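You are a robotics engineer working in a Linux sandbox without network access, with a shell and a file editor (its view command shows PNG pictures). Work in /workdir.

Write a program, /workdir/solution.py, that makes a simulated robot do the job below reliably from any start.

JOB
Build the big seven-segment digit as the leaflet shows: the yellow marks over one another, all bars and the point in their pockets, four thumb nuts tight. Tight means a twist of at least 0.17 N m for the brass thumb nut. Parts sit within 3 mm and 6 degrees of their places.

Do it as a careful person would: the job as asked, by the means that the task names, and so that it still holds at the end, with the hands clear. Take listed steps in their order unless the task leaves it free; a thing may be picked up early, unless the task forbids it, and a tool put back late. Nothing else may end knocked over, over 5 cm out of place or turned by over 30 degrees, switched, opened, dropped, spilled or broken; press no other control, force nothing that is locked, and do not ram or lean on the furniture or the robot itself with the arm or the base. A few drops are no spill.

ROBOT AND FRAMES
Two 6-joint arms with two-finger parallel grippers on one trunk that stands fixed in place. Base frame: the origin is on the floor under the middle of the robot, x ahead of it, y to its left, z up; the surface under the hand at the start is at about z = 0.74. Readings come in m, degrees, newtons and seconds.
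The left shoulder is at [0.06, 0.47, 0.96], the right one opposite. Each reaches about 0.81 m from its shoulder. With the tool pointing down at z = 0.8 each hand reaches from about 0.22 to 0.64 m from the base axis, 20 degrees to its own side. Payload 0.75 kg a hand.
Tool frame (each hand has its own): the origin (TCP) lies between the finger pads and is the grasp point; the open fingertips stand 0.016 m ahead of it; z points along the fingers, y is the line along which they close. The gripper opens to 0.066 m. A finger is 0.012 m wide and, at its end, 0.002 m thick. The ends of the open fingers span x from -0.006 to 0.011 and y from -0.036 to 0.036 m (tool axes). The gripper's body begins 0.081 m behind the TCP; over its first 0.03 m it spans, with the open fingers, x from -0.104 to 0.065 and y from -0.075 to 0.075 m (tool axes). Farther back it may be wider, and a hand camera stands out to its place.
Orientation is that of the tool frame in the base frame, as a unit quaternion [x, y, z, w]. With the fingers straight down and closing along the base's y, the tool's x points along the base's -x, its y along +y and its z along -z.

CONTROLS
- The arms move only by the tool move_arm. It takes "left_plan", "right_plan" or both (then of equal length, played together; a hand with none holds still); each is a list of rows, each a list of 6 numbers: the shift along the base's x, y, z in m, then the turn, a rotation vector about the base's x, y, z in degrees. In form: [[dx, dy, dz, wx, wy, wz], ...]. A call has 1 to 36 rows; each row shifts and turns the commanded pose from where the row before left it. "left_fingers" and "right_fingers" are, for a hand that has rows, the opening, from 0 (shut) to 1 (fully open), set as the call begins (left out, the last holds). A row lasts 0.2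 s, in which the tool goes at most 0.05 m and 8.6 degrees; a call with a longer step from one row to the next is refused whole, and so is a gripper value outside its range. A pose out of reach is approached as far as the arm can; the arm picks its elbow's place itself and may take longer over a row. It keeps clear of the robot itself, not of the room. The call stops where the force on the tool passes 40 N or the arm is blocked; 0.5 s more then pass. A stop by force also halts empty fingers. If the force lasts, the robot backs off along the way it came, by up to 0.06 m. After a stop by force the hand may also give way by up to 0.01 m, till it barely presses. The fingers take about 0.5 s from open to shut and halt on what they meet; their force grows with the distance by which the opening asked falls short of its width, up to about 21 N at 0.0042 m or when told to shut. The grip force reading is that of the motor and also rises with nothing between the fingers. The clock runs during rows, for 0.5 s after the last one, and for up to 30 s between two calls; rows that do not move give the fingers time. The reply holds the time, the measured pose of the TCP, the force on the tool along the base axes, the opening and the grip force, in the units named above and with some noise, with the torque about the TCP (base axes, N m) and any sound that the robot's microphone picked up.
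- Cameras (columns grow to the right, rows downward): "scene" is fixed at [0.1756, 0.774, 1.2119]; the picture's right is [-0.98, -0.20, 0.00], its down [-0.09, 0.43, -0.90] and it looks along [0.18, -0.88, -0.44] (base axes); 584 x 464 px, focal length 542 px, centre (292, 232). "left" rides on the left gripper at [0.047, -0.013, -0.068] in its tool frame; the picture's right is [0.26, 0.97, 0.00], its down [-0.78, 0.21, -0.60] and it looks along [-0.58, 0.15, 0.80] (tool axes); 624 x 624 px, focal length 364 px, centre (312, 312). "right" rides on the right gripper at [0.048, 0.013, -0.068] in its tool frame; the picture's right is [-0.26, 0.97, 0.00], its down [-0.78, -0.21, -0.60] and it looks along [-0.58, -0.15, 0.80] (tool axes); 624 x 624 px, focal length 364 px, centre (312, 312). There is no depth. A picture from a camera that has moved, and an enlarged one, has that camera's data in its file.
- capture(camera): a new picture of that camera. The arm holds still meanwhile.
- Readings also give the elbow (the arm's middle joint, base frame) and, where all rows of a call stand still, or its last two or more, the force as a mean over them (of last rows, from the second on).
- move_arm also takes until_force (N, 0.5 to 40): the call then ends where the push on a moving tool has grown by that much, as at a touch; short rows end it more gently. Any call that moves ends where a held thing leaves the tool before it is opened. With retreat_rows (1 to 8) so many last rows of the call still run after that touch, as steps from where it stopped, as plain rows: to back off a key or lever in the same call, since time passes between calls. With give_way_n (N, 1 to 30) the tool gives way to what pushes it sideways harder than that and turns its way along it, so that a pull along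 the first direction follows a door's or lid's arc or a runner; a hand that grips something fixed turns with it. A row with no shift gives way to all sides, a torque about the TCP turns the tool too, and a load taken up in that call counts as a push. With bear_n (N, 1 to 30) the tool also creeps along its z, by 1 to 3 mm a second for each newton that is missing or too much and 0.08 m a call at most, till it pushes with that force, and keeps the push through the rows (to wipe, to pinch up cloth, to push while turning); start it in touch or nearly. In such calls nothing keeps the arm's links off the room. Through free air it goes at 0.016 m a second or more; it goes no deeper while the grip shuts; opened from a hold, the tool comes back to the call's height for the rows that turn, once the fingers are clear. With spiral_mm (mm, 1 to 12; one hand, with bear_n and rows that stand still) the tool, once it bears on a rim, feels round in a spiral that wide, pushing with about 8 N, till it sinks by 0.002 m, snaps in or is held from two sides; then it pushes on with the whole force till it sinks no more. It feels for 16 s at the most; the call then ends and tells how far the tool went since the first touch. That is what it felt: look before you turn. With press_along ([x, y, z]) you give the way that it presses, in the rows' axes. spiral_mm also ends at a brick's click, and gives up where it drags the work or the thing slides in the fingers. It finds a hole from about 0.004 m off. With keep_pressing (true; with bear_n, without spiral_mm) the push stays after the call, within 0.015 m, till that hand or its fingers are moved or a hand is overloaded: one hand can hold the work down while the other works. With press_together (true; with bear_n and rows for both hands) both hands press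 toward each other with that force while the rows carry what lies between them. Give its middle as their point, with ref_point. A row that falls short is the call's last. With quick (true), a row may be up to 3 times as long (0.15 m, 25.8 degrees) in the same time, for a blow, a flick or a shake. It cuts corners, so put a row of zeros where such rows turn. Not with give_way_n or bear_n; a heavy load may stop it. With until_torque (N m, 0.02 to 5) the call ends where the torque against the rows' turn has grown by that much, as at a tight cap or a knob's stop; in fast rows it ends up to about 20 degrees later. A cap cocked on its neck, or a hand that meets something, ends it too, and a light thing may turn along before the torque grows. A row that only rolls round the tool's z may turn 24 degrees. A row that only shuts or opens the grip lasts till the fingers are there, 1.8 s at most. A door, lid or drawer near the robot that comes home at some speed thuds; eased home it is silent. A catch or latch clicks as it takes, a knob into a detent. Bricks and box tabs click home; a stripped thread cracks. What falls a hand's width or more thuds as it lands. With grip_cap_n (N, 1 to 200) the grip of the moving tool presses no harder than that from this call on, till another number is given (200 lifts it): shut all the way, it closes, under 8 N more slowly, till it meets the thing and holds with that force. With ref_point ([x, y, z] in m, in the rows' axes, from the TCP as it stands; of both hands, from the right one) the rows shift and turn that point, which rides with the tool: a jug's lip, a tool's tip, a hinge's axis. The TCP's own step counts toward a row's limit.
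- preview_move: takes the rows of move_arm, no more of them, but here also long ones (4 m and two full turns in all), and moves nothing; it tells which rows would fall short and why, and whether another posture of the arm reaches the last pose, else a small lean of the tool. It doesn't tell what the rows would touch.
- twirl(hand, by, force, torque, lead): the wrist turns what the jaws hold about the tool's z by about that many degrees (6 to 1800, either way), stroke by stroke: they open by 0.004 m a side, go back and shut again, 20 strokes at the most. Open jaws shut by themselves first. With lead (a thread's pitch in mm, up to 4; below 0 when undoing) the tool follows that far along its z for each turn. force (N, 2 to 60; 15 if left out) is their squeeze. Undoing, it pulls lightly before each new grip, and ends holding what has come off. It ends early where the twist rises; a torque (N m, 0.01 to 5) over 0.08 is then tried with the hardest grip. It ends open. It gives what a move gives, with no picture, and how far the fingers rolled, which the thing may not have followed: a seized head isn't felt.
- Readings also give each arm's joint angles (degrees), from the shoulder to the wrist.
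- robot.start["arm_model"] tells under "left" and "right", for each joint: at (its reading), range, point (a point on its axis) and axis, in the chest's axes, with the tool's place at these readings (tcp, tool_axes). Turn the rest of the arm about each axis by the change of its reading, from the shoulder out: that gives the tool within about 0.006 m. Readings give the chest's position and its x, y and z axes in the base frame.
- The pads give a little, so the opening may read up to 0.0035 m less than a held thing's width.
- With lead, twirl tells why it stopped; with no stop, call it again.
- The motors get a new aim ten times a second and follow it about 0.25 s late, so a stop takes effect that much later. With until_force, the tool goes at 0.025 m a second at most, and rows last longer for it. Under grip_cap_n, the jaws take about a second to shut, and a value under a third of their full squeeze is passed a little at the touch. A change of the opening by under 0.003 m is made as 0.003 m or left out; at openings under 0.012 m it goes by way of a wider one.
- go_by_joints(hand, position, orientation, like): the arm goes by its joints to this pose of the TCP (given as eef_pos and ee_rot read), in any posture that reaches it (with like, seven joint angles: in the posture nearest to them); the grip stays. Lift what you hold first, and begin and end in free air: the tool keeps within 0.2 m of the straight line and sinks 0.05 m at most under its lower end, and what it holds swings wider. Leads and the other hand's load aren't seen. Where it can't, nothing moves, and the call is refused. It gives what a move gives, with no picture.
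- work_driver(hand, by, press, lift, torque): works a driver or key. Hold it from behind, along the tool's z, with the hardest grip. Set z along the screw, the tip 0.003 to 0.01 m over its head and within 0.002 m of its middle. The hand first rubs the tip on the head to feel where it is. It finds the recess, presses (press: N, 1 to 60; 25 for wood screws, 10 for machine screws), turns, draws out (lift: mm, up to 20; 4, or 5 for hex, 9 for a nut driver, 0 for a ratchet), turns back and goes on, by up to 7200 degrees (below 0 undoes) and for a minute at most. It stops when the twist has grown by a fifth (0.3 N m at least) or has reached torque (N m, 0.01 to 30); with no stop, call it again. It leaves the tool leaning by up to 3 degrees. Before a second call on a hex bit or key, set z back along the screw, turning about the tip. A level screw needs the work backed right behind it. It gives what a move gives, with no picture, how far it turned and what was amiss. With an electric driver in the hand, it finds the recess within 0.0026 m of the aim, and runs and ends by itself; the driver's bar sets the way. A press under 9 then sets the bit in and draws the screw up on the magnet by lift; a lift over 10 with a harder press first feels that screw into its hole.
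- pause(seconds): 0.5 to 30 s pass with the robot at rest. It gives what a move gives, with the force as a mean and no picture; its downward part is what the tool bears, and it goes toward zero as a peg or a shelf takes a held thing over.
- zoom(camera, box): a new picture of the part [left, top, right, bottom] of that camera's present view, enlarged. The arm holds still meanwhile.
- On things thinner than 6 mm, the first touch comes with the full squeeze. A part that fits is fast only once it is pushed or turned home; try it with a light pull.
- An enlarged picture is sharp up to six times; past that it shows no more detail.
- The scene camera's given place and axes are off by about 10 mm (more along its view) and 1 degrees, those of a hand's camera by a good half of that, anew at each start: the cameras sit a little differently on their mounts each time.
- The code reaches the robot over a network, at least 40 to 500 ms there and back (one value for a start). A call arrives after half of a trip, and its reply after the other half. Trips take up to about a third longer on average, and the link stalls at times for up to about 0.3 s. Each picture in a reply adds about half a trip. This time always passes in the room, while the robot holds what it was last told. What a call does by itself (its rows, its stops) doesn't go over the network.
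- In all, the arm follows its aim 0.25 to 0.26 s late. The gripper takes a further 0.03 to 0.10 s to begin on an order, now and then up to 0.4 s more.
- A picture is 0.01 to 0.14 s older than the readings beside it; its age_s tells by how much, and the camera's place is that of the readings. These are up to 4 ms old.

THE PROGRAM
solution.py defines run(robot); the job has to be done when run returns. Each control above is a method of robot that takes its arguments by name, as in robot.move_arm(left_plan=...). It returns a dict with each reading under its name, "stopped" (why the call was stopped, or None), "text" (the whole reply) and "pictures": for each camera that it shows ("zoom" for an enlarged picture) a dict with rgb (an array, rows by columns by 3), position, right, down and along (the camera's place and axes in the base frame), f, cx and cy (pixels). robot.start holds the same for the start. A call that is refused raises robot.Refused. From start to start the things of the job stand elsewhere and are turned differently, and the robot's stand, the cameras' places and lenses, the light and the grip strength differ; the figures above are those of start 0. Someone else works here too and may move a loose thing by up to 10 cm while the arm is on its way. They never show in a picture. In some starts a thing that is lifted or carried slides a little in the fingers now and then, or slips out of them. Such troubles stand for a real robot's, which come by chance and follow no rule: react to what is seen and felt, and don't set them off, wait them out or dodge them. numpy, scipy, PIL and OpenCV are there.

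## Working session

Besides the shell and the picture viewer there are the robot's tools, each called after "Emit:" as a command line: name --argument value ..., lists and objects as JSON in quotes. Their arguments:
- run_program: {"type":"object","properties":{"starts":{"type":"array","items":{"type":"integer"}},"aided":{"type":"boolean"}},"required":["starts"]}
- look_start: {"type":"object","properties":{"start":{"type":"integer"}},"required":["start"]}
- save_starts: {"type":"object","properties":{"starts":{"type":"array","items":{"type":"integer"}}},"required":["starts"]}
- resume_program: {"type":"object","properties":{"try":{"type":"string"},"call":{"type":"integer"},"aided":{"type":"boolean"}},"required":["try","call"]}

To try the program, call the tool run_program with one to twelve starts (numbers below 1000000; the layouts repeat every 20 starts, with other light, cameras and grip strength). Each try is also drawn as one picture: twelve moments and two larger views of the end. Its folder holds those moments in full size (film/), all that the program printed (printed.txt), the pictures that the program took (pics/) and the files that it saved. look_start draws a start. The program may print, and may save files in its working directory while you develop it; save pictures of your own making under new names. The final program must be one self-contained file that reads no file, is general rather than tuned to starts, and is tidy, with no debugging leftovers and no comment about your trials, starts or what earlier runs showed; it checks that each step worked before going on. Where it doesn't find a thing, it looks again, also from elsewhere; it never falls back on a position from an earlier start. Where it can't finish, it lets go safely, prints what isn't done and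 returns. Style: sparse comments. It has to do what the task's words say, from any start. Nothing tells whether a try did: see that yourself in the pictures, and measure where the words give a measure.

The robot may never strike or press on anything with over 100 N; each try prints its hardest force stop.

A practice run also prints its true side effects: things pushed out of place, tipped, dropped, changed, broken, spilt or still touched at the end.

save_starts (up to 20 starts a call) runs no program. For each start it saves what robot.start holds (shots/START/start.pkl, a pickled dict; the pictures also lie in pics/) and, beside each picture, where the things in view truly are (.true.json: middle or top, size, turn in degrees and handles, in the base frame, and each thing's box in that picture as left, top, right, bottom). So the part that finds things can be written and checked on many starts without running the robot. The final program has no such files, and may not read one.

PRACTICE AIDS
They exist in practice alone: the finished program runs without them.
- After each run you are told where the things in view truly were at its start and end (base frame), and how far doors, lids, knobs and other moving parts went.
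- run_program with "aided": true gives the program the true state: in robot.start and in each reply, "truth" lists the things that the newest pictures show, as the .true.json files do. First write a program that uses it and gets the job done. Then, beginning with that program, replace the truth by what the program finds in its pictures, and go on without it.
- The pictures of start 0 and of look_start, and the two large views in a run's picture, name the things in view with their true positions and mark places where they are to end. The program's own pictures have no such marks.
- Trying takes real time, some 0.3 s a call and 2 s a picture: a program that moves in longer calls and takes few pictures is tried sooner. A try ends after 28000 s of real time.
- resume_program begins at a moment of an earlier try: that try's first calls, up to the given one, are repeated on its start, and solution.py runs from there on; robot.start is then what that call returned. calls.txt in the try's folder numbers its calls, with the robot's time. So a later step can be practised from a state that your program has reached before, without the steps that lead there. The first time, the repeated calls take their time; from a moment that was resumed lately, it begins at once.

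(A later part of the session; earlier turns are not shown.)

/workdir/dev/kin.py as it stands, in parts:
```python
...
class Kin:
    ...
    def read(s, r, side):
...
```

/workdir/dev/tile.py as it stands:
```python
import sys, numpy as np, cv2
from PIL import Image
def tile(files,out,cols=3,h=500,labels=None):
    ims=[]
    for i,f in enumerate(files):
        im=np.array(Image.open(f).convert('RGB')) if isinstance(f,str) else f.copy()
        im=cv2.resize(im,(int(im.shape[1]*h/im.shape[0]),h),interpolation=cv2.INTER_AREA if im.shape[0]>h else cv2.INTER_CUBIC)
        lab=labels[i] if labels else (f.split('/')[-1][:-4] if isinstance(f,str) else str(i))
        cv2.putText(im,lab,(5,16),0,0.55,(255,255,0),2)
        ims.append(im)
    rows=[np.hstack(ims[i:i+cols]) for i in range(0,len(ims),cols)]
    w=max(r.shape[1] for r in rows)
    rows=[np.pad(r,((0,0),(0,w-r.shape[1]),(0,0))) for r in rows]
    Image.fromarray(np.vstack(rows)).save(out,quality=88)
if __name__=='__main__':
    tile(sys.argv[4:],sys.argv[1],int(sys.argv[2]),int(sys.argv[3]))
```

```bash
cd /workdir; ls runs | tail -5; cat runs/052_start823/out.txt | tail -60; ls runs/052_start823; tail -30 runs/052_start823/printed.txt
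```

```text
050_start834
050_start836
050_start838
050_start839
052_start823
sits s0.75 n64 [0.3 0.6 -9.6 0.5 0.5 -4.3] base s0.81 n132 [0.6 0.4 -0.1 0.1 0.0 0.4] sits s0.96 n60 [0.3 0.6 -9.7 2.2 -2.1 18.5] base s0.73 n80 [-0.1 -0.3 0.0 -0.0 -0.0 -0.1] sits s0.88 n73 [0.5 0.5 -9.3 0.0 0.8 23.4] 
TROUBLE the nut does not sit in its place c11 
base s0.84 n217 [-0.1 0.1 -0.1 -0.0 -0.0 0.0] base s0.85 n142 [-0.1 0.1 0.3 0.0 0.0 0.0] sits s1.00 n68 [0.4 0.5 -8.0 0.7 -0.8 -6.9] base s0.81 n169 [-0.2 0.2 -0.2 0.0 -0.1 0.0] sits s0.81 n76 [-0.2 0.1 -10.7 -0.8 0.6 15.8] 
nut [-92.0, -48.0] c23 right relay 10.9 tilt 180 45,45 pick s0.85 [-0.5 -0.1 0.1 0.0 -0.2 -0.0] err [0.3 0.0 0.2 0.2 -0.4 0.2] w22.1/33
  grip s0.91 n79 [-0.5 0.1 0.1 0.1 0.3 -0.6] in [-0.2 -0.1 -0.9 -0.3 0.2 -1.2]  grip s0.85 n75 [-0.1 -0.0 0.1 -0.1 -0.0 -0.2] off [-0.3 -0.1 -0.7 -0.2 0.0 -1.2] 
nut [-92.0, -48.0] c51 right final 4.4 tilt 90 45,45 pick s0.85 [0.4 0.0 1.2 0.2 0.9 -0.6] err [0.8 -0.0 0.4 -0.1 -0.2 0.9] w22.1/33
  grip s0.73 n68 [0.3 -0.1 0.2 0.9 0.3 -0.6] base s0.89 n106 [0.1 -0.8 0.3 -0.0 0.0 -0.0] |in [-0.3 -0.0 -0.0 0.3 0.1 0.5]  grip s0.74 n69 [0.1 0.3 -0.1 -0.2 -0.0 0.4] off [-0.1 0.3 -0.0 0.6 -0.2 0.7] sits s0.86 n95 [0.7 -0.3 0.2 0.1 0.1 8.0] 
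strokes right 0.0 300 142 c77 [503.8 -28.3] 1.0
base s0.86 n104 [-0.2 0.0 0.1 0.0 0.1 0.2] nut s0.97 [0.  0.5 0.6] z61.4 
 TRUE before [-92, -48] [] [] 0 0.0 
   0 e-142 c0 [0.5 -0.1 2.1 0.1 -0.1 0.1] tw 0.07 as 0.1 w23.8 [-0.1 -0.1 2.8 -0.1 -0.0 0.2] [4.  4.7 1. ] [0.64 0.36] 
   300 e-142 c0 nut s0.93 [ 0.6 -0.  -0.5] z60.1 [0.9 0.6 0.2 0.1 -0.1 -0.0] tw 0.10 as 0.6 w22.1 [0.5 0.6 1.1 0.0 -0.1 -0.2] [ 0.  -1.3  0.4] [0.64 0.36] 
   600 e-142 c0 nut s0.93 [ 0.1 -0.3  0.1] z59.3 [0.0 -0.1 -0.4 -0.0 0.0 -0.1] tw 0.09 as 0.5 w23.5 [0.6 -0.7 0.5 -0.1 -0.0 -0.4] [-1.8 -2.7  0.3] [0.64 0.36] 
   900 e-142 c0 nut s0.92 [-0.1  0.  -0. ] z58.5 [0.1 -0.4 -0.5 -0.1 0.0 -0.1] tw 0.10 as 0.2 w23.5 [0.4 -0.4 0.1 -0.0 -0.0 -0.4] [2.5 1.9 0.7] [0.64 0.36] 
   1200 e-142 c0 nut s0.92 [ 0.1  0.  -0. ] z57.6 [0.1 -0.4 -0.8 -0.1 0.1 0.1] tw 0.13 as 0.2 w22.1 [0.5 -0.4 -0.0 -0.1 -0.0 -0.2] [ 0.4  0.3 -0.5] [0.64 0.36] 
   1500 e-142 c0 nut s0.93 [-0.   0.  -0.1] z56.7 [-0.2 -0.7 -0.9 -0.2 0.2 -0.2] tw 0.03 as 0.8 w23.5 [0.5 -0.9 -0.2 -0.1 0.1 -0.1] [-0.4 -0.2  0.3] [0.64 0.36] 
   1800 e-142 c0 nut s0.97 [-0.6  0.4  0.2] z56.1 [0.8 0.2 -1.0 0.1 -0.2 -0.0] tw 0.06 as 0.9 w22.1 [-0.2 -0.4 -0.7 -0.1 0.0 0.0] [ 0.2 -1.3  0.6] [0.64 0.36] 
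   1905 e0 c0 [-0.0 -0.0 -0.9 -0.0 0.0 0.1] tw 0.10 as 0.1 w23.8 [-0.2 0.0 -0.7 -0.0 0.1 -0.4] [1.4 0.1 0.8] [0.64 0.36] 
   1965 e0 c0 nut s0.91 [ 0.2 -0.4 -0.1] z55.5 [0.6 -0.3 -1.0 0.0 -0.0 -0.0] tw 0.10 as 0.4 w22.4 [0.2 -0.1 -0.8 -0.0 0.0 -0.3] [ 0.9 -0.4  1.9] [0.64 0.36] 
   2025 e0 c0 [-0.3 -0.6 -1.1 -0.2 0.2 0.0] tw 0.06 as 0.4 w23.5 [0.0 -0.4 -0.8 -0.0 0.1 0.1] [-1.7 -0.4  0. ] [0.64 0.36] 
   2085 e15 c0 nut s0.92 [-0.2 -0.1  0. ] z55.2 [-0.1 -0.4 -0.3 -0.1 0.2 -0.1] tw 0.08 as 1.1 w22.4 [1.3 0.6 -0.1 0.2 -0.1 0.2] [0.8 0.1 2.5] [0.64 0.36] 
   2115 e-15 c0  TRUE mid [-92, -48] [] [] 2115 0.13 [-0.1 -0.3 -0.1 -0.1 0.2 -0.2] tw 0.07 as 0.3 w22.1 [0.5 -0.1 0.0 -0.0 0.1 -0.3] [-2.5 -1.   0.2] [0.64 0.36] 
   2145 e0 c0  TRUE mid [-92, -48] [] [] 2145 0.13 [0.5 -0.3 -1.1 0.0 -0.0 -0.2] tw 0.30 as 0.1 w22.1 [0.2 -0.3 -1.1 -0.1 0.0 -0.5] [2.  1.4 0.6] [0.64 0.36] 
   2175 e0 c0  TRUE mid [-92, -48] [] [] 2175 0.3 nut s0.95 [-0.1  0.2  0.3] z55.2 [-0.8 -0.0 -0.8 0.0 0.3 0.2] tw 0.07 as 1.1 w23.1 [0.9 0.1 -0.6 0.1 0.0 -0.2] [1.5 0.3 2.5] [0.64 0.36] 
   2205 e15 c0  TRUE mid [-92, -48] [] [] 2205 0.3 [0.8 0.2 -0.8 0.1 -0.0 -0.3] tw 0.53 as 0.4 w23.1 [0.6 0.5 -0.9 0.2 -0.0 -1.1] [-1.  -1.6  2. ] [0.64 0.36] 
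   2235 e15 c0  TRUE mid [-92, -48] [] [] 2235 0.53 nut s0.85 [ 0. -0. -0.] z55.0 [0.7 -0.1 -1.0 0.0 -0.1 -0.1] tw 0.52 as 0.5 w23.1 [0.6 0.4 -1.1 0.1 -0.0 -0.9] [-1.  -2.6  3.3] [0.64 0.36] 
   2265 e15 c0  TRUE mid [-92, -48] [] [] 2265 0.53 nut s0.86 [-0.2  0.1  0.1] z55.0 [-0.2 -0.2 -1.2 -0.0 0.2 -0.2] tw 0.53 as 0.5 w23.1 [0.3 0.3 -1.1 0.3 0.1 -0.9] [ 0.  -1.9  1.8] [0.64 0.36] 
   2295 e-15 c1  TRUE mid [-92, -48] [] [] 2295 0.53 nut s0.93 [0.1 0.2 0.3] z55.3 [-0.8 0.2 -0.9 -0.2 0.1 -0.0] tw 0.07 as 1.2 w22.4 [0.8 0.1 -0.7 -0.0 -0.1 -0.5] [-0.5  0.3  0.9] [0.64 0.36] 
   2325 e0 c1  TRUE mid [-92, -48] [] [] 2325 0.53 nut s0.94 [ 0.  -0.3 -0.1] z55.1 [1.1 0.0 -1.2 0.1 -0.2 -0.2] tw 0.27 as 3.1 w23.1 [2.7 1.7 -0.9 0.6 -0.4 -0.6] [-3.7 -5.3  1.3] [0.64 0.36] firm 3

 TRUE after [-92, -48] [] [] 2355 0.53 nut s0.93 [-0.2  0.4  0.5] z55.5 A nut is down after 6.5 turns of the fingers, with a twist of up to 0.53 N m.
base s0.89 n113 [0.0 -0.7 0.1 0.0 0.0 -0.1] base s0.97 n200 [0.2 0.1 -0.5 -0.0 -0.1 -0.2] sits s0.91 n85 [-0.1 0.2 0.7 -0.1 0.9 0.5] sits s0.81 n56 [-0.0 0.3 0.5 0.3 0.5 0.2] sits s0.89 n63 [0.1 0.1 -0.5 0.6 -1.2 0.2] sits s0.93 n65 [0.4 0.2 -0.6 -1.3 -0.5 -0.2] sits s0.90 n63 [-0.0 0.4 0.2 -0.1 0.8 -0.0] sits s0.94 n81 [-0.1 -0.4 -0.4 -1.1 -0.0 0.1] sits s0.89 n62 [0.0 -0.3 0.1 -1.2 1.6 0.0] sits s0.85 n37 [0.7 -0.5 -2.9 0.5 -2.4 -0.1] sits s0.00 n0 [-0.0 0.0 0.0 0.0 0.0 0.0] base s0.88 n79 [0.2 0.7 0.0 0.0 0.1 -0.1] sits s0.99 n89 [-0.3 -0.0 -3.3 -0.3 0.3 15.7] sits s0.00 n0 [-0.0 0.0 0.0 0.0 0.0 0.0] base s0.90 n87 [-0.1 -0.6 0.1 -0.0 -0.0 0.1] sits s1.00 n90 [0.1 -0.3 -4.8 -0.6 -0.1 9.5] sits s0.96 n102 [0.1 -0.5 -5.2 0.3 2.2 8.4] sits s0.95 n100 [0.5 0.1 -4.6 0.0 1.6 7.1] 
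LEFT [] 198 calls
calls.txt
film
film.png
log.pkl
out.txt
pics
printed.txt
solution.py
TROUBLE the nut does not sit in its place c11 
LEFT [] 198 calls
```

```bash
cd /workdir; cat dev/final.sh; cat dev/ends.py; cat dev/seq.py
```

```text
#!/bin/bash
cd /workdir
cat src/*.py | grep -v '#dbg$' > solution.py
python3 dev/lint.py solution.py
import sys,glob,os,json,numpy as np
from PIL import Image
from tile import tile
ims=[];labs=[]
for d in sorted(glob.glob('/workdir/runs/'+sys.argv[1]+'_*')):
    F=sorted(glob.glob(d+'/pics/*.png'),key=lambda f:int(os.path.basename(f).split('_')[0]))[-5:]
    f=max(F,key=lambda f:json.load(open(f[:-4]+'.json'))['position'][2])
    im=np.array(Image.open(f).convert('RGB'))[0:420,50:574]
    ims.append(im); labs.append(d[-3:]+' '+os.path.basename(f)[:4]+'/'+os.path.basename(F[-1])[:4])
tile(ims,'/workdir/view/a.jpg',4,330,labs)
# seq.py RUN from to cols h [step]: tiles a try's pictures by number
import sys,glob,os
sys.path.insert(0,'/workdir/dev'); from tile import tile
P=sorted(glob.glob(f'/workdir/runs/{sys.argv[1]}/pics/*.png'),key=lambda p:int(os.path.basename(p).split('_')[0]))
P=[p for p in P if int(sys.argv[2])<=int(os.path.basename(p).split('_')[0])<=int(sys.argv[3])][::int(sys.argv[6]) if len(sys.argv)>6 else 1]
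print(' '.join(os.path.basename(p)[:-4] for p in P))
if len(sys.argv)>4: tile(P,'/workdir/view/a.jpg',int(sys.argv[4]),int(sys.argv[5]))
```

```bash
cd /workdir/dev; python3 seq.py 052_start823 1312 2200; python3 seq.py 052_start823 1312 1400 5 300 2
```

```text
1383_left 1388_right 1390_right 1394_right 1396_right 1398_right 1400_right 1402_zoom 1405_zoom 1417_right 1425_right 1430_zoom 1433_zoom 1445_right 1454_right 1457_right 1461_right 1467_right 1474_right 1480_right 1486_right 1492_right 1499_right 1504_right 1511_right 1518_right 1522_right 1526_right 1530_right 1531_right 1535_right 1539_right 1540_right 1544_right 1545_right 1549_right 1550_right 1554_right 1555_right 1559_right 1561_right 1564_right 1570_left 1576_right
1383_left 1390_right 1396_right 1400_right
```

View /workdir/runs/052_start823/film.png

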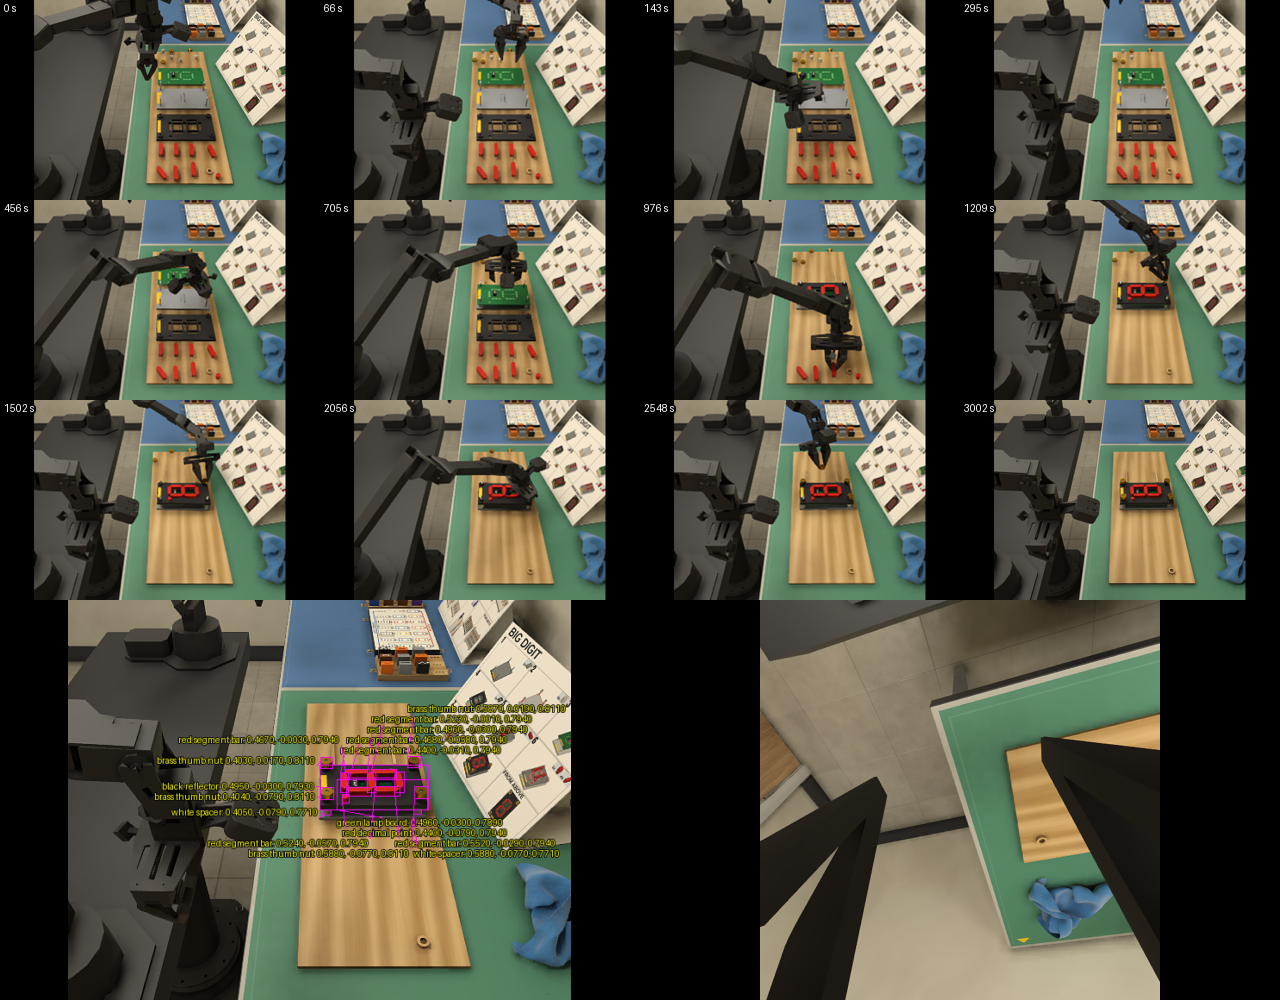

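```bash
cd /workdir/dev; python3 seq.py 052_start823 1388 1465 5 300; cd /workdir; bash dev/final.sh; cp solution.py solution_v9.py; rm -rf src_v9; cp -r src src_v9; wc -l solution.py; python3 -c "import ast;ast.parse(open('solution.py').read())"; diff solution_v8.py solution_v9.py
```

```text
1388_right 1390_right 1394_right 1396_right 1398_right 1400_right 1402_zoom 1405_zoom 1417_right 1425_right 1430_zoom 1433_zoom 1445_right 1454_right 1457_right 1461_right
undefined []
unused []
unused attrs []
lines 2200 long []
prints 3 dbg []
blank runs [] []
2200 solution.py
374a375
> NUT_SEAT, THREAD_TOP, THREAD_PITCH = 0.0545, 0.0605, 0.001
948,954c949,972
< def either_way_up(world, paints, fit):
<     """A nut on its head has much the outline of an upright one, but its collar shows as more edges."""
<     picture, flipped = paints.picture, fit.pose @ frame(EZ * 20 * MM, turn(EX, 180))
<     pixel, floor = picture.project(apply(flipped, NUT.middle)), apply(fit.pose, NUT.corners)[:, 2].min()
<     rival = fit_resting(world, NUT, [picture], resting_at(NUT, flipped[:3, :3], picture, pixel, floor), 2.5)
<     rival.cover = paints.match(NUT, rival.pose)[0]
<     return rival if rival.matches > fit.matches + 5 and rival.support > fit.support - 0.05 else fit
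---
> def flipped(pose):
>     """A nut's pose with its head in the same place and its collar on the other side."""
>     return pose @ frame(EZ * 20 * MM, turn(EX, 180))
> 
> 
> def overturned(world, pictures, pose):
>     """A better fit for a nut that was taken to be upright, or None: on its head it has that outline, but more edges."""
>     if tilt_of(pose) > 35:
>         return None
>     pixel, floor = pictures[0].project(apply(flipped(pose), NUT.middle)), apply(pose, NUT.corners)[:, 2].min()
>     guesses = pose, resting_at(NUT, flipped(pose)[:3, :3], pictures[0], pixel, floor)
>     fit, rival = (fit_resting(world, NUT, pictures, guess, 2.5) for guess in guesses)
>     return rival if rival.matches > fit.matches and rival.support > 0.62 else None
> 
> 
> def floors_at(world, picture, pixel, is_nut):
>     """The heights of what a small part at this pixel may lie on."""
>     above_studs = apply(world.base, STUDS + EZ * (NUT_SEAT + 0.01))
>     aside = np.linalg.norm(above_studs - picture.on_level(pixel, above_studs[0, 2]), axis=1).min()
>     if is_nut and aside < 0.01 and world.topmost.shape is REFLECTOR:
>         return [TRAY + NUT_SEAT]
>     spot = picture.on_level(pixel, TRAY + 0.012)
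>     spot = picture.on_level(pixel, world.floor(spot) + 0.012)
>     return set(world.floor(spot + raised(circle(0, 0, 16, 6), 0)).round(3))
960,962c978
<     spot = picture.on_level(pixel, TRAY + 0.012)
<     spot = picture.on_level(pixel, world.floor(spot) + 0.012)
<     for floor in set(world.floor(spot + raised(circle(0, 0, 16, 6), 0)).round(3)):
---
>     for floor in floors_at(world, picture, pixel, NUT in shapes):
978c994,997
<     return either_way_up(world, paints, best) if best and best.shape is NUT and tilt_of(best.pose) < 35 else best
---
>     rival = best and best.shape is NUT and overturned(world, [picture], best.pose)
>     if rival:
>         best, rival.cover = rival, best.cover
>     return best
1656c1675,1677
<             picture = self.look(thing.middle, 0.15, 0.06) or self.look(thing.middle, 0.21, 0.06)
---
>             aslant = thing.shape is NUT and self.world.failures_near(thing.middle, 0.015) % 2
>             picture = (self.look(thing.middle, 0.15, 0.06, unlike=thing.middle + EZ if aslant else None)
>                        or self.look(thing.middle, 0.21, 0.06))
1675a1697,1698
>         if shape is NUT and overturned(self.world, [earlier, picture], thing.pose):
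>             raise Trouble('the nut lies on its head')
1814d1836
< NUT_SEAT, THREAD_TOP, THREAD_PITCH = 0.0545, 0.0605, 0.001
1975a1998,1999
>         if shape is NUT and off[2] < -5 * MM and not self.done(place):  # On its head, a nut drops past the thread.
>             level = level and Fit(NUT, [picture], flipped(fit.pose), spread, FINE, others).matches < fit.matches + 7
2033c2057
<         """The loose part that is easiest to bring to a place."""
---
>         """The loose part that is in the way at a place, or else the one that is easiest to bring there."""
2034a2059,2061
>         for thing in self.things_at(place):
>             if thing.seat is None:
>                 return thing
```

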